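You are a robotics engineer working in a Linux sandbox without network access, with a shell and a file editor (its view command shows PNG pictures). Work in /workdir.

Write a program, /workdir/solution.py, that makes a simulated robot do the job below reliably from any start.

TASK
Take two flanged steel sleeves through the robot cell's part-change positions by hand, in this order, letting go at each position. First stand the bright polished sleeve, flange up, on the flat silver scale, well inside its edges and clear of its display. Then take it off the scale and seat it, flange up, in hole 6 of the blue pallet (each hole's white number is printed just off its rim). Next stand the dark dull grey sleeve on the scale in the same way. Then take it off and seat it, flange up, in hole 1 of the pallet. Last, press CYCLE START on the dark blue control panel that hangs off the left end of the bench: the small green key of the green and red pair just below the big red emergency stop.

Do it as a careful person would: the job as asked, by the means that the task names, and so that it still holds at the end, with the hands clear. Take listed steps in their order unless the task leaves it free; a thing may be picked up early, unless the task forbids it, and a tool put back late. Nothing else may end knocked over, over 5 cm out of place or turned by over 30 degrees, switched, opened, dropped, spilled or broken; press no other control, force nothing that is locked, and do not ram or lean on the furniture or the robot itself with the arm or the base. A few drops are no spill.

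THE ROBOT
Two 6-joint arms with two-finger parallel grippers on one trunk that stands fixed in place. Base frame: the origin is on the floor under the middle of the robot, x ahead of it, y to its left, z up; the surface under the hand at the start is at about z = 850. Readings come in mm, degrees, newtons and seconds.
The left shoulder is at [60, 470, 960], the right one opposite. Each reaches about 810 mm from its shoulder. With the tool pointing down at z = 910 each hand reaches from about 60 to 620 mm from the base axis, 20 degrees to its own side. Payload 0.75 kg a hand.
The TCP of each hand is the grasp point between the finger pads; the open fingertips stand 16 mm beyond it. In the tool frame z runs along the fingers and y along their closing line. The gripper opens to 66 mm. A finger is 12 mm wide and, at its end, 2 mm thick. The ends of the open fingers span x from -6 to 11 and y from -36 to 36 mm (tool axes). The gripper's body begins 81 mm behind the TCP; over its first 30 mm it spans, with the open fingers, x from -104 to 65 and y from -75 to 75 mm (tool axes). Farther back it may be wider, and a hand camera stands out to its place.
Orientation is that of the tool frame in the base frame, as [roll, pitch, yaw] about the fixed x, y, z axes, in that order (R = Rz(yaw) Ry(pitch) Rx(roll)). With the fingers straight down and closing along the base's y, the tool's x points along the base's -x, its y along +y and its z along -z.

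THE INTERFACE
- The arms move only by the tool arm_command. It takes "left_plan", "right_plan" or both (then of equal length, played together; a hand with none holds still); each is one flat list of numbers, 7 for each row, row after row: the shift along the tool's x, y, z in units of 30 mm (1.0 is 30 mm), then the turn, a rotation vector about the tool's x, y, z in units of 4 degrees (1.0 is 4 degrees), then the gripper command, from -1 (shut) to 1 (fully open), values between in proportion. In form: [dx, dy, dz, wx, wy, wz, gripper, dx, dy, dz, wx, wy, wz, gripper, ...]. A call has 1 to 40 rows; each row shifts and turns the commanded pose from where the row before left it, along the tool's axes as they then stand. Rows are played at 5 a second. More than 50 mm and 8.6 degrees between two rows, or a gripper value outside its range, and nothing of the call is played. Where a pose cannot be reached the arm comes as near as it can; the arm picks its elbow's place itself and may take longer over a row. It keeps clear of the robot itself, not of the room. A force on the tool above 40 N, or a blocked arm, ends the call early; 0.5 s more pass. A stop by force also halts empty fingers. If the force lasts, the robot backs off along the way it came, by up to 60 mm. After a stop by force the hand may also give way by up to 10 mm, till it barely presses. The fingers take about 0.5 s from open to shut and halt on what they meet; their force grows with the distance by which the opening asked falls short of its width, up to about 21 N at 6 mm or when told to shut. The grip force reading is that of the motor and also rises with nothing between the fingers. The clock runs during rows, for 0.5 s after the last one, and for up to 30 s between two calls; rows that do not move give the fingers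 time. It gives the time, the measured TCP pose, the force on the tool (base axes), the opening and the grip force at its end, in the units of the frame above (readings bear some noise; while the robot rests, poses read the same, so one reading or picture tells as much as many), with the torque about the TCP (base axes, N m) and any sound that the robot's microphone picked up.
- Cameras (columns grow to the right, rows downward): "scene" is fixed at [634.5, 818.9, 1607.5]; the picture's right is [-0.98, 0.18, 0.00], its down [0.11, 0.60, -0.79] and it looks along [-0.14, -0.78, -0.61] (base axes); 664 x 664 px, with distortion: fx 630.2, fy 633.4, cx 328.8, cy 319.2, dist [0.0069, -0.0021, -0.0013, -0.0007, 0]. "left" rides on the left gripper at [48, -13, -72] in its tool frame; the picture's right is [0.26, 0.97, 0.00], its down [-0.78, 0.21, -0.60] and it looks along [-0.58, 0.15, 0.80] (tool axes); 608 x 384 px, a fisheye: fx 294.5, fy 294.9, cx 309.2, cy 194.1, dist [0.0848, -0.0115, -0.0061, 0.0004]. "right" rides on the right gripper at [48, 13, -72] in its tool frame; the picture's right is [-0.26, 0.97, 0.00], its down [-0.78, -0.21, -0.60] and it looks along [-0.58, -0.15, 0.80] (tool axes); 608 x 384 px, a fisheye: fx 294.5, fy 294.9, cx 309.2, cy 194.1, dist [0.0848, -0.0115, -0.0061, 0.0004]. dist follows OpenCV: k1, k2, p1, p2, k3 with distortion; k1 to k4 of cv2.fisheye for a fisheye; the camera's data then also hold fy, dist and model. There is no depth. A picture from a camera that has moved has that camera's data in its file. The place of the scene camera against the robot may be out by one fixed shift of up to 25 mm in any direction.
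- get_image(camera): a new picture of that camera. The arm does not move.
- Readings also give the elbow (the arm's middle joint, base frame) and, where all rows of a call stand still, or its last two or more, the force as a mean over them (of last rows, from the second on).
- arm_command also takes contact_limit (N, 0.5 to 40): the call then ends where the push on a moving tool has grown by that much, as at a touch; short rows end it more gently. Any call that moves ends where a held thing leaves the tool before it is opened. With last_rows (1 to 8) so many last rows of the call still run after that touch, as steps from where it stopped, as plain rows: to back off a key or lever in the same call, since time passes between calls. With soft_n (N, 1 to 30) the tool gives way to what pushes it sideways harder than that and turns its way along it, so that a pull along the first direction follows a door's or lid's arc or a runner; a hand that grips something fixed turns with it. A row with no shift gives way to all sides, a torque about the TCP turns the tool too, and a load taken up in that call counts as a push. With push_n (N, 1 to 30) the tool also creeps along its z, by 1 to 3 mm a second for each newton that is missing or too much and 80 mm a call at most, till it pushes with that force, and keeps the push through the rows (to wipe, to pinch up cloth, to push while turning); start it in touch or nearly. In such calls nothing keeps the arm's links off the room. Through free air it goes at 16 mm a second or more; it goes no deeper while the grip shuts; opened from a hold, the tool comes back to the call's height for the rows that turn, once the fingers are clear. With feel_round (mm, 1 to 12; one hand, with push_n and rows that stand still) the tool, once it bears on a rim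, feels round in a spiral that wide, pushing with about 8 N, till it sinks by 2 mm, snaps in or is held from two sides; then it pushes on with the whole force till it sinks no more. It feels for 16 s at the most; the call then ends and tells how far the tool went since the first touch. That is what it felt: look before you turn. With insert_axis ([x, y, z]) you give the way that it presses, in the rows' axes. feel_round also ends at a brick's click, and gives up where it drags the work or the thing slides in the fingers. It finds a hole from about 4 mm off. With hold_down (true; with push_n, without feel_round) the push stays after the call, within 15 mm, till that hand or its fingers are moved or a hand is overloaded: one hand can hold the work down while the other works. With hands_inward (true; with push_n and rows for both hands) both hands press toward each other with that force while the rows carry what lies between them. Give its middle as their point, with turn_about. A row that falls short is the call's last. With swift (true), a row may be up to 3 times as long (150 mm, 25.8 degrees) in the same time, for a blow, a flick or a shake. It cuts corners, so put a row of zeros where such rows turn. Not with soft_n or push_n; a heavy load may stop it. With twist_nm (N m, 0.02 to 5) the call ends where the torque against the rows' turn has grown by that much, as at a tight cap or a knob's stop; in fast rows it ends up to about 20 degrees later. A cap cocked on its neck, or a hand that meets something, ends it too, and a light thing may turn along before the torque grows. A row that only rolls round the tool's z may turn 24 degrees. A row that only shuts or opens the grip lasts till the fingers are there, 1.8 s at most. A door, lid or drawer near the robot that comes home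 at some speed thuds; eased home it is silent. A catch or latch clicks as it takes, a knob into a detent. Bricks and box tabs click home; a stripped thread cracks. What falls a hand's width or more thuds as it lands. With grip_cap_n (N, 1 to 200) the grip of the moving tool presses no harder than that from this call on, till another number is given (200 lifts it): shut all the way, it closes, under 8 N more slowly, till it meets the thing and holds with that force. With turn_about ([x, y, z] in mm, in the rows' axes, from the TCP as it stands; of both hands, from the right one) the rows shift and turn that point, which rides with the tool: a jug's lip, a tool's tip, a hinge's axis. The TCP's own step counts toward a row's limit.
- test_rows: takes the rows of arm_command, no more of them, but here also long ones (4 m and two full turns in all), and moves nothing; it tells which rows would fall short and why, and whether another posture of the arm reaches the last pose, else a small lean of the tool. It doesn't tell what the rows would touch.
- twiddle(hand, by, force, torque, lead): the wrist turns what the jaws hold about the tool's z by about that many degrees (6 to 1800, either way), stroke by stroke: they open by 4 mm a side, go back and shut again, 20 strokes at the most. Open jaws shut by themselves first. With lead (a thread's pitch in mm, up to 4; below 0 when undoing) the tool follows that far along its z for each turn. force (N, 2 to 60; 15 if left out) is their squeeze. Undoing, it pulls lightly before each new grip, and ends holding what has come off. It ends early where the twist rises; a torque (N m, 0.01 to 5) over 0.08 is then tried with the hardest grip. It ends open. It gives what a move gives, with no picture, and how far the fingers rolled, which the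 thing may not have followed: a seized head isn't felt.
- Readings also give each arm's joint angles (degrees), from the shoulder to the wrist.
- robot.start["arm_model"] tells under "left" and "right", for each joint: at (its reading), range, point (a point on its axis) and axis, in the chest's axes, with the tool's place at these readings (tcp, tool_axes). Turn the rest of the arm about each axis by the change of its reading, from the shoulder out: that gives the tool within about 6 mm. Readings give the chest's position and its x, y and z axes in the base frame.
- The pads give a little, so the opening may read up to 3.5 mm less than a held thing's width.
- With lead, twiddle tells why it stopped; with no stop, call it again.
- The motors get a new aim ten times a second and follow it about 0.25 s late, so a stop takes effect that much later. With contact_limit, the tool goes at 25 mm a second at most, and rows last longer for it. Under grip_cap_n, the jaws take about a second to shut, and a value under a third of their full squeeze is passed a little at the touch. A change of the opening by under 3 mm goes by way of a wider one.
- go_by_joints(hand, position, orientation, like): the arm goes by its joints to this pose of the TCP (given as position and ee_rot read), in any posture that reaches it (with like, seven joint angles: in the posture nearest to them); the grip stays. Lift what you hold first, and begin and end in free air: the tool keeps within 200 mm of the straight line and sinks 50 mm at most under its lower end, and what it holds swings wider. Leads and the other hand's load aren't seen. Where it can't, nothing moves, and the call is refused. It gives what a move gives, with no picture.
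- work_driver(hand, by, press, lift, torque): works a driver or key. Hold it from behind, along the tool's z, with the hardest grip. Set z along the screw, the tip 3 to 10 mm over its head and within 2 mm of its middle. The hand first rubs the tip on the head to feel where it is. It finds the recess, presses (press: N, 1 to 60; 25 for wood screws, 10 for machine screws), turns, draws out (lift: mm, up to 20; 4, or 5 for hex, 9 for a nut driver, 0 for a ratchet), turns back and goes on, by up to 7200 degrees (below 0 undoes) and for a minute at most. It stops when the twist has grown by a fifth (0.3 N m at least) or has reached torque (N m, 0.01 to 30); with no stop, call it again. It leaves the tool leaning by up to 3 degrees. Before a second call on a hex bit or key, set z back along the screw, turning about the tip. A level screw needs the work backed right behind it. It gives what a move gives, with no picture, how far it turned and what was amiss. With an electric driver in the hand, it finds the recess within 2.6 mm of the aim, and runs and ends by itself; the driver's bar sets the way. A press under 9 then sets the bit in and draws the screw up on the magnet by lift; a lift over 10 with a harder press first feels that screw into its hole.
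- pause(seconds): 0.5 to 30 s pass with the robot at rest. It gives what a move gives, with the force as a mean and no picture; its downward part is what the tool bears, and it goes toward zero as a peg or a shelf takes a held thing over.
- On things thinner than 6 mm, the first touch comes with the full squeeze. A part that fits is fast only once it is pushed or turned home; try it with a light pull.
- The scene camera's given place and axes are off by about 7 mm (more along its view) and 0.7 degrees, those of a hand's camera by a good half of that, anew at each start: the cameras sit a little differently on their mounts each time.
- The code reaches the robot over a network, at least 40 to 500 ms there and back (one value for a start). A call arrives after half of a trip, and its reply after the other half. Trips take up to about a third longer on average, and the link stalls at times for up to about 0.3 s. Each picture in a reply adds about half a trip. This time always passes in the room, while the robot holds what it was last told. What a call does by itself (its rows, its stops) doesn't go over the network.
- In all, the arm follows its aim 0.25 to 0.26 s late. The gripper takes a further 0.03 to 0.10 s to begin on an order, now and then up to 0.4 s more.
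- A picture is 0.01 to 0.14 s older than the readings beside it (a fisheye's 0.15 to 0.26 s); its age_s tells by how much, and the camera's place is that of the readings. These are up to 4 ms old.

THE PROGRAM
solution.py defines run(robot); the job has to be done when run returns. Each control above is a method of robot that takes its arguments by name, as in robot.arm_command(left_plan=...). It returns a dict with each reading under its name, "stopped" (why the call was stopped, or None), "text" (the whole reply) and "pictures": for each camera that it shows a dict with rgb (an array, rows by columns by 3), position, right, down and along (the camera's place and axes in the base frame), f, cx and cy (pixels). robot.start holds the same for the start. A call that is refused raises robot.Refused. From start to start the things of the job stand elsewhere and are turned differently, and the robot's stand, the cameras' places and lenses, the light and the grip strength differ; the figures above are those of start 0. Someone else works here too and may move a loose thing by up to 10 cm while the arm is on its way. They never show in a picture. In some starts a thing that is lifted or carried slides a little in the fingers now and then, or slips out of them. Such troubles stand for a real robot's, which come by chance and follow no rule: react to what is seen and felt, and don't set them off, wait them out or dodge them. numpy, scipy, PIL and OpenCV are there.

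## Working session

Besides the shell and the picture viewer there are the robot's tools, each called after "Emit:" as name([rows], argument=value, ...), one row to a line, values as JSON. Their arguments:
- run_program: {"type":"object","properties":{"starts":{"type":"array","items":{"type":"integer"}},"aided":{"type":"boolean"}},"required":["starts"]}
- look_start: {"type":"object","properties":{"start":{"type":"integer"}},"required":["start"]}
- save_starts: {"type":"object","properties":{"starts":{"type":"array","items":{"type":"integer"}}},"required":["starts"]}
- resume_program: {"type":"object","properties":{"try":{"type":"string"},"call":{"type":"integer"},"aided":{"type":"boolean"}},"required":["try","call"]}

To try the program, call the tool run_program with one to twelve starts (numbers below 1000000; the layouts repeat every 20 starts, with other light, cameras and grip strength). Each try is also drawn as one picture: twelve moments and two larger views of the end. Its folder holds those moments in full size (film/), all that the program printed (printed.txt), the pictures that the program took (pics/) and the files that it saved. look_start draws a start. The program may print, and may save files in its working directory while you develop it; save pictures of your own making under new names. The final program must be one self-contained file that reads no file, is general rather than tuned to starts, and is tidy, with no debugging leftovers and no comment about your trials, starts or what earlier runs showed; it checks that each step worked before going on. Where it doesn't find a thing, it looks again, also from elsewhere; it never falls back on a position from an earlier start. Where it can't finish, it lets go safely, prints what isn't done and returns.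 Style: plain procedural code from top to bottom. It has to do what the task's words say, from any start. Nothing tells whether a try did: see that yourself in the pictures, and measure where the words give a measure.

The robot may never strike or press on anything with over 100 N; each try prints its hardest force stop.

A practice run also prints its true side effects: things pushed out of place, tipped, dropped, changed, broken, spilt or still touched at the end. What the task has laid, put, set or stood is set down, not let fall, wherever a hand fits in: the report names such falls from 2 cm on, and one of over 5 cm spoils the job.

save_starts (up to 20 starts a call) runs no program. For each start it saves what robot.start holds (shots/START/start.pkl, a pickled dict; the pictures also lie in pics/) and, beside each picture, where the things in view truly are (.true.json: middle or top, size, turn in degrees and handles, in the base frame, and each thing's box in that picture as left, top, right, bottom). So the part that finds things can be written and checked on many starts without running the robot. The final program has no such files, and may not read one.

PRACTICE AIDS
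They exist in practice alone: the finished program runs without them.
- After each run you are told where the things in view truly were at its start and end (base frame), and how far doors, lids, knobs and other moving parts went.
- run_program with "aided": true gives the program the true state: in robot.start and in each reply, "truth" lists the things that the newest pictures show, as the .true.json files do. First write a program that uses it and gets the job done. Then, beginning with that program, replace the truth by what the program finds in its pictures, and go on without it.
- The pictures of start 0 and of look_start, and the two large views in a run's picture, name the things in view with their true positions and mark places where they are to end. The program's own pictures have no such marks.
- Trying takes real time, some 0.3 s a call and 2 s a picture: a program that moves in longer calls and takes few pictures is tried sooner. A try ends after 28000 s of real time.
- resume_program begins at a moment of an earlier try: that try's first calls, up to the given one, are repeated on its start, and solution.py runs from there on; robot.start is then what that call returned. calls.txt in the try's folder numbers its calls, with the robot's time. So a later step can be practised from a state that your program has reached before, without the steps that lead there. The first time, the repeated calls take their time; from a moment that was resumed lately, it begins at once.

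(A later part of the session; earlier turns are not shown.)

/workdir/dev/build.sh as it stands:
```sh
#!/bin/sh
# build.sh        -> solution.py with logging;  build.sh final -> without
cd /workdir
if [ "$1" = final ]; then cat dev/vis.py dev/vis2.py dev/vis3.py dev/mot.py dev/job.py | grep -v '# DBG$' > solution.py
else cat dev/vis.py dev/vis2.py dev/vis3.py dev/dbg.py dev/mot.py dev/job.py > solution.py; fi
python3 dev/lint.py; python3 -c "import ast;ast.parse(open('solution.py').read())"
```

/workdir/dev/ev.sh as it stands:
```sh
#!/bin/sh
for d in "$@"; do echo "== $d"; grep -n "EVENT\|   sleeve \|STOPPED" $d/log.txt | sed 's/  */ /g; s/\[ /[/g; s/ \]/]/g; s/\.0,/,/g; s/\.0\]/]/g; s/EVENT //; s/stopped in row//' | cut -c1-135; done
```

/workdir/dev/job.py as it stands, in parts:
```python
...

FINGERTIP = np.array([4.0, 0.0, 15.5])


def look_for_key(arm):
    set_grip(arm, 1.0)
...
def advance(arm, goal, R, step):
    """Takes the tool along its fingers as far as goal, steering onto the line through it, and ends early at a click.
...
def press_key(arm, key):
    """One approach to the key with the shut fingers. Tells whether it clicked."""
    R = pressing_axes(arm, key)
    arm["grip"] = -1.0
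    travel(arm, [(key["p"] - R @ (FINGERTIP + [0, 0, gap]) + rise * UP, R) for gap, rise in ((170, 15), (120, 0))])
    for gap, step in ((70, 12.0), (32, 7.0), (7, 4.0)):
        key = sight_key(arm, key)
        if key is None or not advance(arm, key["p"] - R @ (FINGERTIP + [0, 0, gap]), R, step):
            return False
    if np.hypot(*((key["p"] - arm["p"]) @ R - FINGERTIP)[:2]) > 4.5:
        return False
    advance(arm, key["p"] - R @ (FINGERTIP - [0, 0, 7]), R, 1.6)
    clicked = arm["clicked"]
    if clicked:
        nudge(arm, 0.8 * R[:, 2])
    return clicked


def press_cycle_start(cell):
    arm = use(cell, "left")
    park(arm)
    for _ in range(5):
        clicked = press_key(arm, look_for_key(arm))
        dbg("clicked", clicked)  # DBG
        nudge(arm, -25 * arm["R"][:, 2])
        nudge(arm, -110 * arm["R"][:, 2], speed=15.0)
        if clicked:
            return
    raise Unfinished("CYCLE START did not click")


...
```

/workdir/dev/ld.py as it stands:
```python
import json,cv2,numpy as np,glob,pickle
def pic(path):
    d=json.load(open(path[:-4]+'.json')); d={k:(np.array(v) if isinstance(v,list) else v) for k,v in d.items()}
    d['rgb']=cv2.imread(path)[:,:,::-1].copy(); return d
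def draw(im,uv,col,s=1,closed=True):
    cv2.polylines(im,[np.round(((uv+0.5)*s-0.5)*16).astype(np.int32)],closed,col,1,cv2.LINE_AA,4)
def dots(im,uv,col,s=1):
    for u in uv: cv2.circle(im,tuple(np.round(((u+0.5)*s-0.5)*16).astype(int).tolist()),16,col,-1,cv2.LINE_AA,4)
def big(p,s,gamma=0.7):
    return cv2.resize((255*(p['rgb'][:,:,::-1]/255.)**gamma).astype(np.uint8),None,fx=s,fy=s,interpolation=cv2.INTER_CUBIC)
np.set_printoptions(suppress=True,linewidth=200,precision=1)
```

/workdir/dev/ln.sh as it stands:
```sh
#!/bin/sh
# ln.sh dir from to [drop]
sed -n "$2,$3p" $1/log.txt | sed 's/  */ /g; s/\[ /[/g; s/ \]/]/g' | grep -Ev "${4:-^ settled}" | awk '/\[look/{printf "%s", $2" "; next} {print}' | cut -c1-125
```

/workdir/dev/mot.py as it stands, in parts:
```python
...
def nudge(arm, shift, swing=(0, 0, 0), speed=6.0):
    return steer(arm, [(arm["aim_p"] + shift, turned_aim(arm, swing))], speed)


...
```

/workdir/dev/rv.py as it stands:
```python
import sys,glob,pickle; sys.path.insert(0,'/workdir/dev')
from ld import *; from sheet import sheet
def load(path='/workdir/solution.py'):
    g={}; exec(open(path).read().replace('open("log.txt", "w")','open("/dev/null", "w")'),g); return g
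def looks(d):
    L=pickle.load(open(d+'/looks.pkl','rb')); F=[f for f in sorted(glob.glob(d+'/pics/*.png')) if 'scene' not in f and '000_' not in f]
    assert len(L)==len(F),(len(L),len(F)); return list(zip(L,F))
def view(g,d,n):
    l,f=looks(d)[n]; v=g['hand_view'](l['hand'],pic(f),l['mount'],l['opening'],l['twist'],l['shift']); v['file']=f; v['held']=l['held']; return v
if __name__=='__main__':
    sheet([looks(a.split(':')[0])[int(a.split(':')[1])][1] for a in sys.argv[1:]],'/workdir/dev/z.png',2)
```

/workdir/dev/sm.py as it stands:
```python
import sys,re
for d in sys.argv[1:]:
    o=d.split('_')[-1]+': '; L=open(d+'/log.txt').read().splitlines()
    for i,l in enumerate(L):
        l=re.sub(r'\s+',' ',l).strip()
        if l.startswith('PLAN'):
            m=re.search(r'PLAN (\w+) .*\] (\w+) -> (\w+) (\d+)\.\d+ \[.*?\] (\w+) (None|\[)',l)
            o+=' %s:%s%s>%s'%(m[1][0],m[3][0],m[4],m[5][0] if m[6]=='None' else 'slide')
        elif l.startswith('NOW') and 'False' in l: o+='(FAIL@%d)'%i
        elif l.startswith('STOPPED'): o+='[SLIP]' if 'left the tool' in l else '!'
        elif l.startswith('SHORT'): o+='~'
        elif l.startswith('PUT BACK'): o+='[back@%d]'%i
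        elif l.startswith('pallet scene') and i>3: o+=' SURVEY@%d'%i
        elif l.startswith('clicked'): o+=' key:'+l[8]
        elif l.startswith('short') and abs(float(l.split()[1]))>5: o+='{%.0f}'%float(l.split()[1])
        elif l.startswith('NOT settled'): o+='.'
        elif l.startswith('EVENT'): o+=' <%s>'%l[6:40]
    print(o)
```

Emit:
run_program(starts=[9,120,121,122,123,125])

```text
start 9: the program ran to its end; ended at 701 s after 389 calls; force stops 0; side effects: none; picture: runs/024_start9/film.png
truly, at the start (base frame, mm): polished sleeve middle [380.0, 174.0, 889.0], turned -90.0 degrees; bench scale pan top [368.0, -134.0, 868.0], turned -90.0 degrees; pallet nest 6 top [300.0, 18.0, 858.0], turned -90.0 degrees; dull sleeve middle [489.0, 110.0, 881.0], turned 146.0 degrees; pallet nest 1 top [380.0, 174.0, 858.0], turned -90.0 degrees; cycle start key middle [780.0, 374.0, 1118.0], slid to -0.0 (shut 0.0, open 2.0); path clear button middle [540.0, -488.0, 916.0], slid to -0.0 (shut 0.0, open 4.0); path selector middle [555.0, -435.0, 919.0], turned to 40.0 degrees (shut 0.0, open 120.0); fixture key middle [487.0, -240.0, 941.0], turned -90.0 degrees; touch pad five middle [535.0, -340.0, 911.0], slid to -0.0 (shut 0.0, open 5.0); fixture key ring middle [471.0, -240.0, 930.0], turned to 0.0 degrees (shut 0.0, open 360.0); fixture key switch middle [501.0, -240.0, 941.0], turned to -0.0 degrees (shut 0.0, open 90.0); plain spare fixture key middle [471.0, -240.0, 909.0], turned to 0.0 degrees (shut 0.0, open 80.0); bench scale tare button middle [264.0, -189.0, 869.0], slid to -0.0 (shut 0.0, open 2.0); touch pad six middle [655.0, -360.0, 991.0], slid to -0.0 (shut 0.0, open 5.0); parts pallet middle [340.0, 96.0, 865.0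], turned -90.0 degrees
truly, at the end (base frame, mm): polished sleeve middle [298.0, 19.0, 889.0], turned -104.0 degrees; bench scale pan top [368.0, -134.0, 868.0], turned -90.0 degrees; pallet nest 6 top [300.0, 18.0, 858.0], turned -90.0 degrees; dull sleeve middle [381.0, 172.0, 889.0], turned 135.0 degrees; pallet nest 1 top [380.0, 174.0, 858.0], turned -90.0 degrees; cycle start key middle [780.0, 374.0, 1118.0], slid to -0.0 (shut 0.0, open 2.0); path clear button middle [540.0, -488.0, 916.0], slid to -0.0 (shut 0.0, open 4.0); path selector middle [555.0, -435.0, 919.0], turned to 40.0 degrees (shut 0.0, open 120.0); fixture key middle [487.0, -240.0, 941.0], turned -90.0 degrees; touch pad five middle [535.0, -340.0, 911.0], slid to -0.0 (shut 0.0, open 5.0); fixture key switch middle [501.0, -240.0, 941.0], turned to -0.0 degrees (shut 0.0, open 90.0); bench scale tare button middle [264.0, -189.0, 869.0], slid to -0.0 (shut 0.0, open 2.0); touch pad six middle [655.0, -360.0, 991.0], slid to -0.0 (shut 0.0, open 5.0); touch pad three middle [585.0, -240.0, 961.0], slid to -0.0 (shut 0.0, open 5.0)
truly, parts that move: cycle start key slides from 0 (shut) to 2 (open) mm: -0 at the start, -0 to 1.6 on the way, -0 at the end; path clear button slides from 0 (shut) to 4 (open) mm: -0 at the start, -0 to -0 on the way, -0 at the end; path selector turns from 0 (shut) to 120 (open) degrees: 40 at the start, 40 to 40 on the way, 40 at the end; touch pad five slides from 0 (shut) to 5 (open) mm: -0 at the start, -0 to -0 on the way, -0 at the end; fixture key ring turns from 0 (shut) to 360 (open) degrees: 0 at the start, 0 to 0 on the way, 0 at the end; fixture key switch turns from 0 (shut) to 90 (open) degrees: -0 at the start, -0 to -0 on the way, -0 at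 the end; plain spare fixture key turns from 0 (shut) to 80 (open) degrees: 0 at the start, 0 to 0 on the way, 0 at the end; bench scale tare button slides from 0 (shut) to 2 (open) mm: -0 at the start, -0 to -0 on the way, -0 at the end

start 120: the program ran to its end; ended at 597 s after 358 calls; force stops 0; side effects: none; picture: runs/024_start120/film.png
truly, at the start (base frame, mm): polished sleeve middle [483.0, 124.0, 881.0], turned -126.0 degrees; bench scale pan top [379.0, -190.0, 868.0], turned -90.0 degrees; pallet nest 6 top [311.0, -38.0, 858.0], turned -90.0 degrees; dull sleeve middle [627.0, 99.0, 881.0], turned -159.0 degrees; pallet nest 1 top [391.0, 118.0, 858.0], turned -90.0 degrees; cycle start key middle [830.0, 374.0, 1118.0], slid to -0.0 (shut 0.0, open 2.0); bench scale tare button middle [275.0, -245.0, 869.0], slid to -0.0 (shut 0.0, open 2.0); path clear button middle [590.0, -488.0, 916.0], slid to -0.0 (shut 0.0, open 4.0); path selector middle [605.0, -435.0, 919.0], turned to 40.0 degrees (shut 0.0, open 120.0); fixture key middle [537.0, -240.0, 941.0], turned -90.0 degrees; fixture key ring middle [521.0, -240.0, 930.0], turned to 0.0 degrees (shut 0.0, open 360.0); touch pad five middle [585.0, -340.0, 911.0], slid to -0.0 (shut 0.0, open 5.0); fixture key switch middle [551.0, -240.0, 941.0], turned to -0.0 degrees (shut 0.0, open 90.0); plain spare fixture key middle [521.0, -240.0, 909.0], turned to 0.0 degrees (shut 0.0, open 80.0); parts pallet middle [351.0, 40.0, 865.0], turned -90.0 degrees; bench scale middle [361.0, -190.0, 859.0], turned -90.0 degrees
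truly, at the end (base frame, mm): polished sleeve middle [311.0, -37.0, 889.0], turned -142.0 degrees; bench scale pan top [379.0, -190.0, 868.0], turned -90.0 degrees; pallet nest 6 top [311.0, -38.0, 858.0], turned -90.0 degrees; dull sleeve middle [392.0, 117.0, 889.0], turned -173.0 degrees; pallet nest 1 top [391.0, 118.0, 858.0], turned -90.0 degrees; cycle start key middle [830.0, 374.0, 1118.0], slid to -0.0 (shut 0.0, open 2.0); bench scale tare button middle [275.0, -245.0, 869.0], slid to -0.0 (shut 0.0, open 2.0); path clear button middle [590.0, -488.0, 916.0], slid to -0.0 (shut 0.0, open 4.0); path selector middle [605.0, -435.0, 919.0], turned to 40.0 degrees (shut 0.0, open 120.0); fixture key middle [537.0, -240.0, 941.0], turned -90.0 degrees; fixture key ring middle [521.0, -240.0, 930.0], turned to 0.0 degrees (shut 0.0, open 360.0); touch pad five middle [585.0, -340.0, 911.0], slid to -0.0 (shut 0.0, open 5.0); fixture key switch middle [551.0, -240.0, 941.0], turned to -0.0 degrees (shut 0.0, open 90.0); plain spare fixture key middle [521.0, -240.0, 909.0], turned to 0.0 degrees (shut 0.0, open 80.0); bench scale middle [361.0, -190.0, 859.0], turned -90.0 degrees
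truly, parts that move: cycle start key slides from 0 (shut) to 2 (open) mm: -0 at the start, -0 to 1.6 on the way, -0 at the end; bench scale tare button slides from 0 (shut) to 2 (open) mm: -0 at the start, -0 to -0 on the way, -0 at the end; path clear button slides from 0 (shut) to 4 (open) mm: -0 at the start, -0 to -0 on the way, -0 at the end; path selector turns from 0 (shut) to 120 (open) degrees: 40 at the start, 40 to 40 on the way, 40 at the end; fixture key ring turns from 0 (shut) to 360 (open) degrees: 0 at the start, 0 to 0 on the way, 0 at the end; touch pad five slides from 0 (shut) to 5 (open) mm: -0 at the start, -0 to -0 on the way, -0 at the end; fixture key switch turns from 0 (shut) to 90 (open) degrees: -0 at the start, -0 to -0 on the way, -0 at the end; plain spare fixture key turns from 0 (shut) to 80 (open) degrees: 0 at the start, 0 to 0 on the way, 0 at the end

start 121: the program ran to its end; ended at 649 s after 405 calls; force stops 0; side effects: none; picture: runs/024_start121/film.png
truly, at the start (base frame, mm): polished sleeve middle [450.0, 53.0, 881.0], turned 16.0 degrees; bench scale pan top [368.0, -176.0, 868.0], turned -90.0 degrees; pallet nest 6 top [300.0, -24.0, 858.0], turned -90.0 degrees; dull sleeve middle [626.0, 37.0, 881.0], turned -142.0 degrees; pallet nest 1 top [380.0, 132.0, 858.0], turned -90.0 degrees; cycle start key middle [780.0, 424.0, 1118.0], slid to -0.0 (shut 0.0, open 2.0); path clear button middle [540.0, -438.0, 916.0], slid to -0.0 (shut 0.0, open 4.0); path selector middle [555.0, -385.0, 919.0], turned to 40.0 degrees (shut 0.0, open 120.0); bench scale tare button middle [264.0, -231.0, 869.0], slid to -0.0 (shut 0.0, open 2.0); touch pad five middle [535.0, -290.0, 911.0],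 slid to -0.0 (shut 0.0, open 5.0); fixture key middle [487.0, -190.0, 941.0], turned -90.0 degrees; fixture key ring middle [471.0, -190.0, 930.0], turned to 0.0 degrees (shut 0.0, open 360.0); fixture key switch middle [501.0, -190.0, 941.0], turned to -0.0 degrees (shut 0.0, open 90.0); parts pallet middle [340.0, 54.0, 865.0], turned -90.0 degrees; plain spare fixture key middle [471.0, -190.0, 909.0], turned to 0.0 degrees (shut 0.0, open 80.0); bench scale middle [350.0, -176.0, 859.0], turned -90.0 degrees
truly, at the end (base frame, mm): polished sleeve middle [299.0, -23.0, 889.0], turned 11.0 degrees; bench scale pan top [368.0, -176.0, 868.0], turned -90.0 degrees; pallet nest 6 top [300.0, -24.0, 858.0], turned -90.0 degrees; dull sleeve middle [380.0, 131.0, 889.0], turned -151.0 degrees; pallet nest 1 top [380.0, 132.0, 858.0], turned -90.0 degrees; cycle start key middle [780.0, 424.0, 1118.0], slid to -0.0 (shut 0.0, open 2.0); path clear button middle [540.0, -438.0, 916.0], slid to -0.0 (shut 0.0, open 4.0); path selector middle [555.0, -385.0, 919.0], turned to 40.0 degrees (shut 0.0, open 120.0); bench scale tare button middle [264.0, -231.0, 869.0], slid to -0.0 (shut 0.0, open 2.0); touch pad five middle [535.0, -290.0, 911.0], slid to -0.0 (shut 0.0, open 5.0); fixture key middle [487.0, -190.0, 941.0], turned -90.0 degrees; fixture key ring middle [471.0, -190.0, 930.0], turned to 0.0 degrees (shut 0.0, open 360.0); plain spare fixture key middle [471.0, -190.0, 909.0], turned to 0.0 degrees (shut 0.0, open 80.0); bench scale middle [350.0, -176.0, 859.0], turned -90.0 degrees; touch pad six middle [655.0, -310.0, 991.0], slid to -0.0 (shut 0.0, open 5.0); control emergency stop middle [745.0, 421.0, 1192.0], slid to 0.0 (shut 0.0, open 6.0)
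truly, parts that move: cycle start key slides from 0 (shut) to 2 (open) mm: -0 at the start, -0 to 1.6 on the way, -0 at the end; path clear button slides from 0 (shut) to 4 (open) mm: -0 at the start, -0 to -0 on the way, -0 at the end; path selector turns from 0 (shut) to 120 (open) degrees: 40 at the start, 40 to 40 on the way, 40 at the end; bench scale tare button slides from 0 (shut) to 2 (open) mm: -0 at the start, -0 to -0 on the way, -0 at the end; touch pad five slides from 0 (shut) to 5 (open) mm: -0 at the start, -0 to -0 on the way, -0 at the end; fixture key ring turns from 0 (shut) to 360 (open) degrees: 0 at the start, 0 to 0 on the way, 0 at the end; fixture key switch turns from 0 (shut) to 90 (open) degrees: -0 at the start, -0 to -0 on the way, -0 at the end; plain spare fixture key turns from 0 (shut) to 80 (open) degrees: 0 at the start, 0 to 0 on the way, 0 at the end

start 122: the program ran to its end; ended at 726 s after 444 calls; force stops 0; side effects: none; picture: runs/024_start122/film.png
truly, at the start (base frame, mm): polished sleeve middle [491.0, 56.0, 881.0], turned -9.0 degrees; bench scale pan top [370.0, -240.0, 868.0], turned -90.0 degrees; pallet nest 6 top [302.0, -88.0, 858.0], turned -90.0 degrees; dull sleeve middle [615.0, -20.0, 881.0], turned -117.0 degrees; pallet nest 1 top [382.0, 68.0, 858.0], turned -90.0 degrees; cycle start key middle [830.0, 324.0, 1118.0], slid to -0.0 (shut 0.0, open 2.0); bench scale tare button middle [266.0, -295.0, 869.0], slid to -0.0 (shut 0.0, open 2.0); fixture key middle [537.0, -290.0, 941.0], turned -90.0 degrees; plain spare fixture key middle [521.0, -290.0, 909.0], turned to 0.0 degrees (shut 0.0, open 80.0); bench scale middle [352.0, -240.0, 859.0], turned -90.0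 degrees; path clear button middle [590.0, -538.0, 916.0], slid to -0.0 (shut 0.0, open 4.0); touch pad five middle [585.0, -390.0, 911.0], slid to -0.0 (shut 0.0, open 5.0); path selector middle [605.0, -485.0, 919.0], turned to 40.0 degrees (shut 0.0, open 120.0); touch pad three middle [635.0, -290.0, 961.0], slid to -0.0 (shut 0.0, open 5.0); touch pad six middle [705.0, -410.0, 991.0], slid to -0.0 (shut 0.0, open 5.0)
truly, at the end (base frame, mm): polished sleeve middle [303.0, -89.0, 889.0], turned -21.0 degrees; bench scale pan top [370.0, -240.0, 868.0], turned -90.0 degrees; pallet nest 6 top [302.0, -88.0, 858.0], turned -90.0 degrees; dull sleeve middle [383.0, 67.0, 889.0], turned -132.0 degrees; pallet nest 1 top [382.0, 68.0, 858.0], turned -90.0 degrees; cycle start key middle [830.0, 324.0, 1118.0], slid to -0.0 (shut 0.0, open 2.0); bench scale tare button middle [266.0, -295.0, 869.0], slid to -0.0 (shut 0.0, open 2.0); fixture key middle [537.0, -290.0, 941.0], turned -90.0 degrees; bench scale middle [352.0, -240.0, 859.0], turned -90.0 degrees; plain spare fixture key middle [521.0, -290.0, 909.0], turned to 0.0 degrees (shut 0.0, open 80.0); path clear button middle [590.0, -538.0, 916.0], slid to -0.0 (shut 0.0, open 4.0); touch pad five middle [585.0, -390.0, 911.0], slid to -0.0 (shut 0.0, open 5.0); path selector middle [605.0, -485.0, 919.0], turned to 40.0 degrees (shut 0.0, open 120.0); touch pad three middle [635.0, -290.0, 961.0], slid to -0.0 (shut 0.0, open 5.0); touch pad six middle [705.0, -410.0, 991.0], slid to -0.0 (shut 0.0, open 5.0)
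truly, parts that move: cycle start key slides from 0 (shut) to 2 (open) mm: -0 at the start, -0 to 1.3 on the way, -0 at the end; bench scale tare button slides from 0 (shut) to 2 (open) mm: -0 at the start, -0 to -0 on the way, -0 at the end; plain spare fixture key turns from 0 (shut) to 80 (open) degrees: 0 at the start, 0 to 0 on the way, 0 at the end; path clear button slides from 0 (shut) to 4 (open) mm: -0 at the start, -0 to -0 on the way, -0 at the end; touch pad five slides from 0 (shut) to 5 (open) mm: -0 at the start, -0 to -0 on the way, -0 at the end; path selector turns from 0 (shut) to 120 (open) degrees: 40 at the start, 40 to 40 on the way, 40 at the end; touch pad three slides from 0 (shut) to 5 (open) mm: -0 at the start, -0 to -0 on the way, -0 at the end; touch pad six slides from 0 (shut) to 5 (open) mm: -0 at the start, -0 to -0 on the way, -0 at the end

start 123: the program ran to its end; ended at 691 s after 365 calls; force stops 1, the hardest at 40 N; side effects: none; picture: runs/024_start123/film.png
truly, at the start (base frame, mm): polished sleeve middle [454.0, 151.0, 881.0], turned -50.0 degrees; bench scale pan top [362.0, -190.0, 868.0], turned -90.0 degrees; pallet nest 6 top [294.0, -38.0, 858.0], turned -90.0 degrees; dull sleeve middle [596.0, 80.0, 881.0], turned -9.0 degrees; pallet nest 1 top [374.0, 118.0, 858.0], turned -90.0 degrees; cycle start key middle [830.0, 374.0, 1118.0], slid to -0.0 (shut 0.0, open 2.0); bench scale tare button middle [258.0, -245.0, 869.0], slid to -0.0 (shut 0.0, open 2.0); path clear button middle [590.0, -488.0, 916.0], slid to -0.0 (shut 0.0, open 4.0); path selector middle [605.0, -435.0, 919.0], turned to 40.0 degrees (shut 0.0, open 120.0); fixture key middle [537.0, -240.0, 941.0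], turned -90.0 degrees; touch pad five middle [585.0, -340.0, 911.0], slid to -0.0 (shut 0.0, open 5.0); plain spare fixture key middle [521.0, -240.0, 909.0], turned to 0.0 degrees (shut 0.0, open 80.0); bench scale middle [344.0, -190.0, 859.0], turned -90.0 degrees; parts pallet middle [334.0, 40.0, 865.0], turned -90.0 degrees
truly, at the end (base frame, mm): polished sleeve middle [293.0, -36.0, 889.0], turned -68.0 degrees; bench scale pan top [362.0, -190.0, 868.0], turned -90.0 degrees; pallet nest 6 top [294.0, -38.0, 858.0], turned -90.0 degrees; dull sleeve middle [373.0, 116.0, 889.0], turned -22.0 degrees; pallet nest 1 top [374.0, 118.0, 858.0], turned -90.0 degrees; cycle start key middle [830.0, 374.0, 1118.0], slid to -0.0 (shut 0.0, open 2.0); bench scale tare button middle [258.0, -245.0, 869.0], slid to -0.0 (shut 0.0, open 2.0); path clear button middle [590.0, -488.0, 916.0], slid to -0.0 (shut 0.0, open 4.0); path selector middle [605.0, -435.0, 919.0], turned to 40.0 degrees (shut 0.0, open 120.0); fixture key middle [537.0, -240.0, 941.0], turned -90.0 degrees; touch pad five middle [585.0, -340.0, 911.0], slid to -0.0 (shut 0.0, open 5.0); plain spare fixture key middle [521.0, -240.0, 909.0], turned to 0.0 degrees (shut 0.0, open 80.0); bench scale middle [344.0, -190.0, 859.0], turned -90.0 degrees
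truly, parts that move: cycle start key slides from 0 (shut) to 2 (open) mm: -0 at the start, -0 to 1.6 on the way, -0 at the end; bench scale tare button slides from 0 (shut) to 2 (open) mm: -0 at the start, -0 to -0 on the way, -0 at the end; path clear button slides from 0 (shut) to 4 (open) mm: -0 at the start, -0 to -0 on the way, -0 at the end; path selector turns from 0 (shut) to 120 (open) degrees: 40 at the start, 40 to 40 on the way, 40 at the end; touch pad five slides from 0 (shut) to 5 (open) mm: -0 at the start, -0 to -0 on the way, -0 at the end; plain spare fixture key turns from 0 (shut) to 80 (open) degrees: 0 at the start, 0 to 0 on the way, 0 at the end; touch pad one slides from 0 (shut) to 5 (open) mm: -0 at the start, -0 to -0 on the way, -0 at the end; touch pad three slides from 0 (shut) to 5 (open) mm: -0 at the start, -0 to -0 on the way, -0 at the end

start 125: the program ran to its end; ended at 978 s after 508 calls; force stops 0; side effects: none; picture: runs/024_start125/film.png
truly, at the start (base frame, mm): polished sleeve middle [534.0, 178.0, 881.0], turned -166.0 degrees; bench scale pan top [418.0, -195.0, 868.0], turned -90.0 degrees; pallet nest 6 top [350.0, -43.0, 858.0], turned -90.0 degrees; dull sleeve middle [616.0, 57.0, 881.0], turned 88.0 degrees; pallet nest 1 top [430.0, 113.0, 858.0], turned -90.0 degrees; cycle start key middle [830.0, 424.0, 1118.0], slid to -0.0 (shut 0.0, open 2.0); bench scale tare button middle [314.0, -250.0, 869.0], slid to -0.0 (shut 0.0, open 2.0); path clear button middle [590.0, -438.0, 916.0], slid to -0.0 (shut 0.0, open 4.0); path selector middle [605.0, -385.0, 919.0], turned to 40.0 degrees (shut 0.0, open 120.0); bench scale middle [400.0, -195.0, 859.0], turned -90.0 degrees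; touch pad five middle [585.0, -290.0, 911.0], slid to -0.0 (shut 0.0, open 5.0); fixture key middle [537.0, -190.0, 941.0], turned -90.0 degrees; plain spare fixture key middle [521.0, -190.0, 909.0], turned to 0.0 degrees (shut 0.0, open 80.0)
truly, at the end (base frame, mm): polished sleeve middle [351.0, -42.0, 889.0], turned 172.0 degrees; bench scale pan top [418.0, -195.0, 868.0], turned -90.0 degrees; pallet nest 6 top [350.0, -42.0, 858.0], turned -90.0 degrees; dull sleeve middle [429.0, 112.0, 889.0], turned 131.0 degrees; pallet nest 1 top [430.0, 114.0, 858.0], turned -90.0 degrees; cycle start key middle [830.0, 424.0, 1118.0], slid to -0.0 (shut 0.0, open 2.0); bench scale tare button middle [314.0, -250.0, 869.0], slid to -0.0 (shut 0.0, open 2.0); path clear button middle [590.0, -438.0, 916.0], slid to -0.0 (shut 0.0, open 4.0); path selector middle [605.0, -385.0, 919.0], turned to 40.0 degrees (shut 0.0, open 120.0); bench scale middle [400.0, -195.0, 859.0], turned -90.0 degrees; touch pad five middle [585.0, -290.0, 911.0], slid to -0.0 (shut 0.0, open 5.0); fixture key middle [537.0, -190.0, 941.0], turned -90.0 degrees; plain spare fixture key middle [521.0, -190.0, 909.0], turned to 0.0 degrees (shut 0.0, open 80.0)
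truly, parts that move: cycle start key slides from 0 (shut) to 2 (open) mm: -0 at the start, -0 to 1.3 on the way, -0 at the end; bench scale tare button slides from 0 (shut) to 2 (open) mm: -0 at the start, -0 to -0 on the way, -0 at the end; path clear button slides from 0 (shut) to 4 (open) mm: -0 at the start, -0 to -0 on the way, -0 at the end; path selector turns from 0 (shut) to 120 (open) degrees: 40 at the start, 40 to 40 on the way, 40 at the end; touch pad five slides from 0 (shut) to 5 (open) mm: -0 at the start, -0 to -0 on the way, -0 at the end; plain spare fixture key turns from 0 (shut) to 80 (open) degrees: 0 at the start, 0 to 0 on the way, 0 at the end; touch pad one slides from 0 (shut) to 5 (open) mm: -0 at the start, -0 to -0 on the way, -0 at the end; touch pad three slides from 0 (shut) to 5 (open) mm: -0 at the start, -0 to -0 on the way, -0 at the end
```

```bash
cd /workdir && cp dev/{vis,vis2,vis3,dbg,mot,job}.py dev/v3/; python3 dev/sm.py runs/024_* | cut -c1-260; sh dev/ev.sh runs/024_start9; grep -B12 -A4 "^clicked" runs/024_start122/log.txt | sed 's/  */ /g' | tail -12;  grep -B6 -A3 STOPPED runs/024_start123/log.txt | sed 's/  */ /g' | cut -c1-160
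```

```text
start120:  p:l19>p p:r19>s p:r15>6 d:l46>p <slide [-78. 42. -0.] 87.94 True 69> d:l32>p d:r29>s d:r29>p d:l15>1 key:T
start121:  p:l25>p. p:r22>s SURVEY@62 p:r35>s p:r15>6. d:l60>p <slide [-66. 108. -0.] 116.83 True > d:l31>p d:r27>s d:r30>p d:l15>1 key:T
start122:  p:l30>p[SLIP](FAIL@37) SURVEY@38 p:l30>p. p:r15>s p:r15>6 d:l60>p <slide [-42. 108. -0.] 100.87 True > d:l40>p <slide [-54. 24. -0.] 57.61 True 42> d:l29>p d:r24>s d:r24>p d:l15>1. key:T
start123:  p:l16>p p:r18>s p:r15>6 d:l42>p <slide [-66. 36. -0.] 73.86 True 10> d:l29>p d:r36>s. d:r28>p d:l15>1.! key:T
start125:  p:l24>p p:r25>s p:r15>6 d:l52>p <slide [-78. 72. -0.] 104.32 True 8> d:l30>p d:r32>s SURVEY@202 <fallen ['left', 36, 354] 41.29 [44> <stood True> SURVEY@268 d:r40>s d:r37>p d:l31>1 key:T
start9:  p:l15>p p:r30>s p:r15>6{16}{19}..{17}.. d:l40>s d:r36>p d:l15>1 key:T
== runs/024_start9
 advance [-0.9 -1.1 20.8] lag [14.3 2.5 -1.1] [ -2.1 -0.9 -28.6]
 advance [ 0. -0.4 16.6] lag [14. 2.6 -1. ] [ -2. -0. -29.1]
 advance [ 0.6 1. 12.9] lag [13.4 1.4 -1.2] [ -2.4 0.1 -29. ]
 advance [-1.3 -0.7 8.4] lag [14.9 2.4 -0.7] [ -2.8 0.5 -29.8]
 advance [-0.5 0.8 4.2] lag [15.1 1.5 -0.6] [ -2.2 0.2 -30.1]
 advance [0.2 0.7 0.4] lag [14.7 1. -0.7] [ -2.4 0.7 -30.6]
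 advance [ 0.2 0.7 14.4] lag [14.7 1. -0.7] [ -2.4 0.7 -30.6]
 advance [-0.2 0.7 12.9] lag [14.9 0.5 -0.8] [ -2.9 1.5 -30.2]
 advance [-0.5 0.5 10.9] lag [15.3 0.2 -0.4] [ -3.3 0.9 -29.4]
SOUND heard: click, click
clicked True
SOUND heard: click, click, click
 advance [-1. -0.7 5.5] lag [12.4 1.8 -1.8] [ -2.5 -0.6 -26.6]
 advance [-1. -0.5 1.5] lag [13.1 2.2 -1.8] [ -2.7 1.9 -27.2]
 advance [ 0.4 -0.4 -2.7] lag [12.5 2.4 -1.6] [ -3.8 0.8 -28.4]
 advance [ 0.4 -0.4 11.3] lag [12.5 2.4 -1.6] [ -3.8 0.8 -28.4]
 advance [ 0.4 -0. 10.2] lag [12.2 2.3 -2.1] [ -4.1 0.7 -28.5]
SOUND heard: click
STOPPED stopped in row 2 (left hand): the force on the tool passed its limit at 40 N (the readings [ 815.5 389.9 1119.1] [-0.9 -0.8 1.1]
clicked True
SOUND heard: click, click, click, click
```

```bash
cd /workdir && cat > dev/kf.py <<'EOF'
import sys,pickle,numpy as np
np.set_printoptions(precision=1,suppress=True)
for d in sys.argv[1:]:
    C=pickle.load(open(d+'/calls.pkl','rb')); L=open(d+'/log.txt').read().split('\n')
    n=max(i for i,l in enumerate(L) if l.startswith('clicked'))
    k=max(i for i,c in enumerate(C) if c['line']<=n)
    z=C[k]['aim_R'][:,2]; p0=C[k]['p']
    def cl(i):
        return sum(l.count('click') for l in L[C[i]['line']:C[i+1]['line']] if l.startswith('SOUND'))
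    print(d[-12:],' | '.join('%.1f F%.0f%s%s'%((C[i]['p']-p0)@z,C[i]['F']@z,'c'*cl(i),'!' if C[i]['stopped'] else '') for i in range(k-6,k+2)))
EOF
python3 dev/kf.py runs/024_* runs/018_start5*; sh dev/ln.sh runs/024_start125 196 204; sh dev/ev.sh runs/024_start125
```

```text
024_start120 -11.9 F-26 | -6.8 F-23 | -5.5 F-27 | -3.7 F-27 | -2.1 F-27 | -0.5 F-27c | 0.0 F-32 | -22.9 F28cccc
024_start121 -13.1 F-21 | -9.6 F-22 | -5.5 F-21 | -2.8 F-19 | -2.1 F-20 | -0.5 F-24c | 0.0 F-29 | -16.6 F24cccc
024_start122 -13.8 F-29 | -9.5 F-30 | -5.6 F-30 | -4.2 F-30 | -2.2 F-29 | -0.1 F-16cc | 0.0 F-30 | -23.3 F30ccc
024_start123 -15.3 F-27 | -11.9 F-27 | -7.9 F-27 | -3.7 F-28 | -2.6 F-28 | -0.8 F-36c | 0.0 F-1! | -23.3 F30cccc
024_start125 -12.9 F-22 | -9.5 F-21 | -5.5 F-21 | -3.7 F-22 | -1.7 F-21 | -0.1 F-23c | 0.0 F-21 | -18.9 F26cccc
s/024_start9 -10.2 F-19 | -6.5 F-22 | -4.2 F-20 | -2.7 F-20 | -1.4 F-22 | -0.1 F-32c | 0.0 F-29 | -16.8 F23cccc
/018_start51 -19.9 F-26 | -15.4 F-26 | -11.2 F-27 | -7.8 F-28 | -3.4 F-25 | -1.6 F-24 | 0.0 F-32c | -24.4 F28ccc
/018_start53 -13.8 F-20 | -10.0 F-21 | -6.0 F-20 | -4.7 F-19 | -1.9 F-20 | -0.9 F-21 | 0.0 F-26c | -17.4 F22cccc
/018_start55 -20.6 F-23 | -16.0 F-23 | -11.7 F-23 | -8.0 F-22 | -3.7 F-20 | -2.6 F-21 | 0.0 F-30c | -20.3 F27cccc
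/018_start56 -14.3 F-19 | -10.1 F-20 | -5.8 F-21 | -4.5 F-21 | -3.2 F-21 | -2.1 F-21 | 0.0 F-25c | -14.6 F25cccc
/018_start57 -16.9 F-22 | -13.4 F-30 | -9.2 F-29 | -5.3 F-32 | -4.3 F-32 | -2.0 F-30 | 0.0 F-30c | -22.8 F32ccc
/018_start58 -13.4 F-18 | -10.1 F-18 | -6.2 F-18 | -4.5 F-19 | -3.0 F-19 | -0.9 F-19 | 0.0 F-26c | -17.1 F21cccc
/018_start59 -14.4 F-22 | -10.5 F-22 | -6.5 F-20 | -5.5 F-21 | -2.9 F-20 | -1.8 F-23 | 0.0 F-29c | -19.8 F27cccc
PLAN dull [434.1 -6.2 938.5] pallet -> right 32.00 [411.9 -197.6 928.7] scale None
27  sight [435. -6. 936.5] [-1. -0.9 -0.3] sh 0.71 n 222 off [0.8 0.2 -2.]
 align pallet [392.3 36. 875.6] [-0.5 0. -0.9] sh 0.99 n 120 off [-0.8 1.6 -0.9]
28  sight [425.8 -2.8 937.8] [-0.2 -2.1 -0.3] sh 0.17 n 236 off [-9. 3. 0.6]
pallet scene [393.3 35.1 876.8] [-0.4 0.5 -0.] sh 0.78 n 276
29 
== runs/024_start125
141:slide [-78. 72. -0.] 104.32 True 89.23
223: sleeve [320.7 -78.7 917.6] [51.2 49.5 -79.5] sh 0.53 n 148 match 0.896
225: sleeve [441.8 112.3 896.2] [-30.9 80. 28.4] sh 0.74 n 224 match 1.366
227: sleeve [443.9 113.8 897.8] [-31.7 80.8 28.3] sh 0.56 n 211 match 1.194
228:fallen ['left', 36, 354] 41.29 [443.9 113.8 897.8] 39.05 85.69
230: sleeve [446.5 114.3 902.4] [-33. 78.2 26.] sh 0.71 n 321 match 1.164
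233: sleeve [446.4 113.9 902.7] [-34. 77.6 25.6] sh 0.72 n 314 match 1.058
236: sleeve [446.1 113.7 902.9] [-34.8 77.1 24.9] sh 0.72 n 315 match 1.065
268:stood True
```

```bash
cd /workdir && python3 dev/rv.py runs/024_start125:27 runs/024_start125:28; sed -n 196,202p runs/024_start125/log.txt | cut -c1-150; python3 - <<'EOF'
import pickle,numpy as np
np.set_printoptions(precision=1,suppress=True)
for c in pickle.load(open('/workdir/runs/024_start125/calls.pkl','rb')):
    if 196<=c['line']<=203: print(c['line'],c['t'],c['hand'],c['p'],c['aim'],c['F'])
EOF
grep -c SOUND runs/024_start125/log.txt; grep -n SOUND runs/024_start125/log.txt | head -4
```

```text
PLAN dull [434.1  -6.2 938.5] pallet -> right 32.00 [ 411.9 -197.6  928.7] scale None
  [look 27 right]
   sight [435.   -6.  936.5] [-1.  -0.9 -0.3] sh 0.71 n 222 off [ 0.8  0.2 -2. ]
   align pallet [392.3  36.  875.6] [-0.5  0.  -0.9] sh 0.99 n 120 off [-0.8  1.6 -0.9]
   settled 3 [-0.8 -0.1 -0.8] lag [1.1 1.  2.2]
  [look 28 right]
   sight [425.8  -2.8 937.8] [-0.2 -2.1 -0.3] sh 0.17 n 236 off [-9.   3.   0.6]
196 372.5 left [ 401.6   29.4 1141.6] [ 398.8   33.  1159.1] [ -6.4  10.  -11.2]
196 378.4 left [ 302.8  467.7 1156.3] [ 300.1  470.  1159.1] [10.3 -1.2  5.3]
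196 379.7 left [ 302.6  467.8 1156.3] [ 300.1  470.  1159.1] [ 9.1 -1.8  4.5]
196 385.8 right [ 411.7  -37.  1035.8] [ 411.3  -34.  1040.8] [-12.7 -15.   -5. ]
196 387.0 right [ 411.9  -36.6 1036.1] [ 411.3  -34.  1040.8] [-10.5 -14.9  -4.3]
199 392.5 right [421.7 -16.2 987. ] [421.  -15.7 987.1] [-2.6 -3.6  3.9]
199 394.1 right [421.3 -17.  979.4] [421.  -17.9 977. ] [2.7 3.6 6.7]
199 395.4 right [422.4 -18.3 975.2] [421.3 -19.3 973. ] [3.3 3.9 8. ]
202 399.6 right [ 416.2  -27.9 1135. ] [ 410.1  -33.7 1159.1] [ 6.2  7.1 -2. ]
202 405.5 right [ 304.3 -468.1 1156.3] [ 300.1 -470.  1159.1] [9.2 2.3 6.1]
202 406.7 right [ 304.  -468.2 1156.2] [ 300.1 -470.  1159.1] [8.4 1.6 5.6]
203 413.6 right [ 362.1  -33.6 1058.1] [ 359.6  -32.2 1063.2] [-15.6 -24.1 -13.3]
203 414.9 right [ 362.1  -33.3 1058.3] [ 359.6  -32.2 1063.2] [-12.5 -20.7 -11.8]
2
450:SOUND heard: click
452:SOUND heard: click, click, click, click
```

View /workdir/dev/z.png

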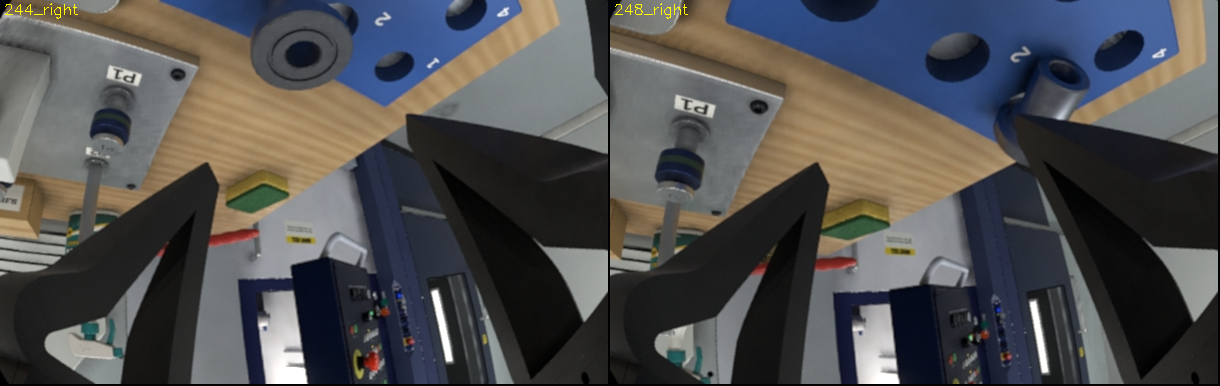

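```bash
cd /workdir && python3 - <<'EOF'
s=open('dev/job.py').read()
old=s[s.index('    advance(arm, key["p"] - R @ (FINGERTIP - [0, 0, 7]), R, 1.6)'):s.index('def press_cycle_start')]
s=s.replace(old,'''    friction = arm["force"]
    advance(arm, key["p"] - R @ (FINGERTIP - [0, 0, 7]), R, 1.6)
    if not arm["clicked"]:
        return False
    for _ in range(3):
        if (friction - arm["force"]) @ R[:, 2] > KEY_HOME_FORCE or nudge(arm, 0.8 * R[:, 2]):
            break
    return True


''')
s=s.replace('''FINGERTIP = np.array([4.0, 0.0, 15.5])
''','''FINGERTIP = np.array([4.0, 0.0, 15.5])
# The key is at the end of its travel when it pushes back harder than this.
KEY_HOME_FORCE = 5.0
''')
open('dev/job.py','w').write(s)
EOF
sh dev/build.sh
```

```text
(no output)
```

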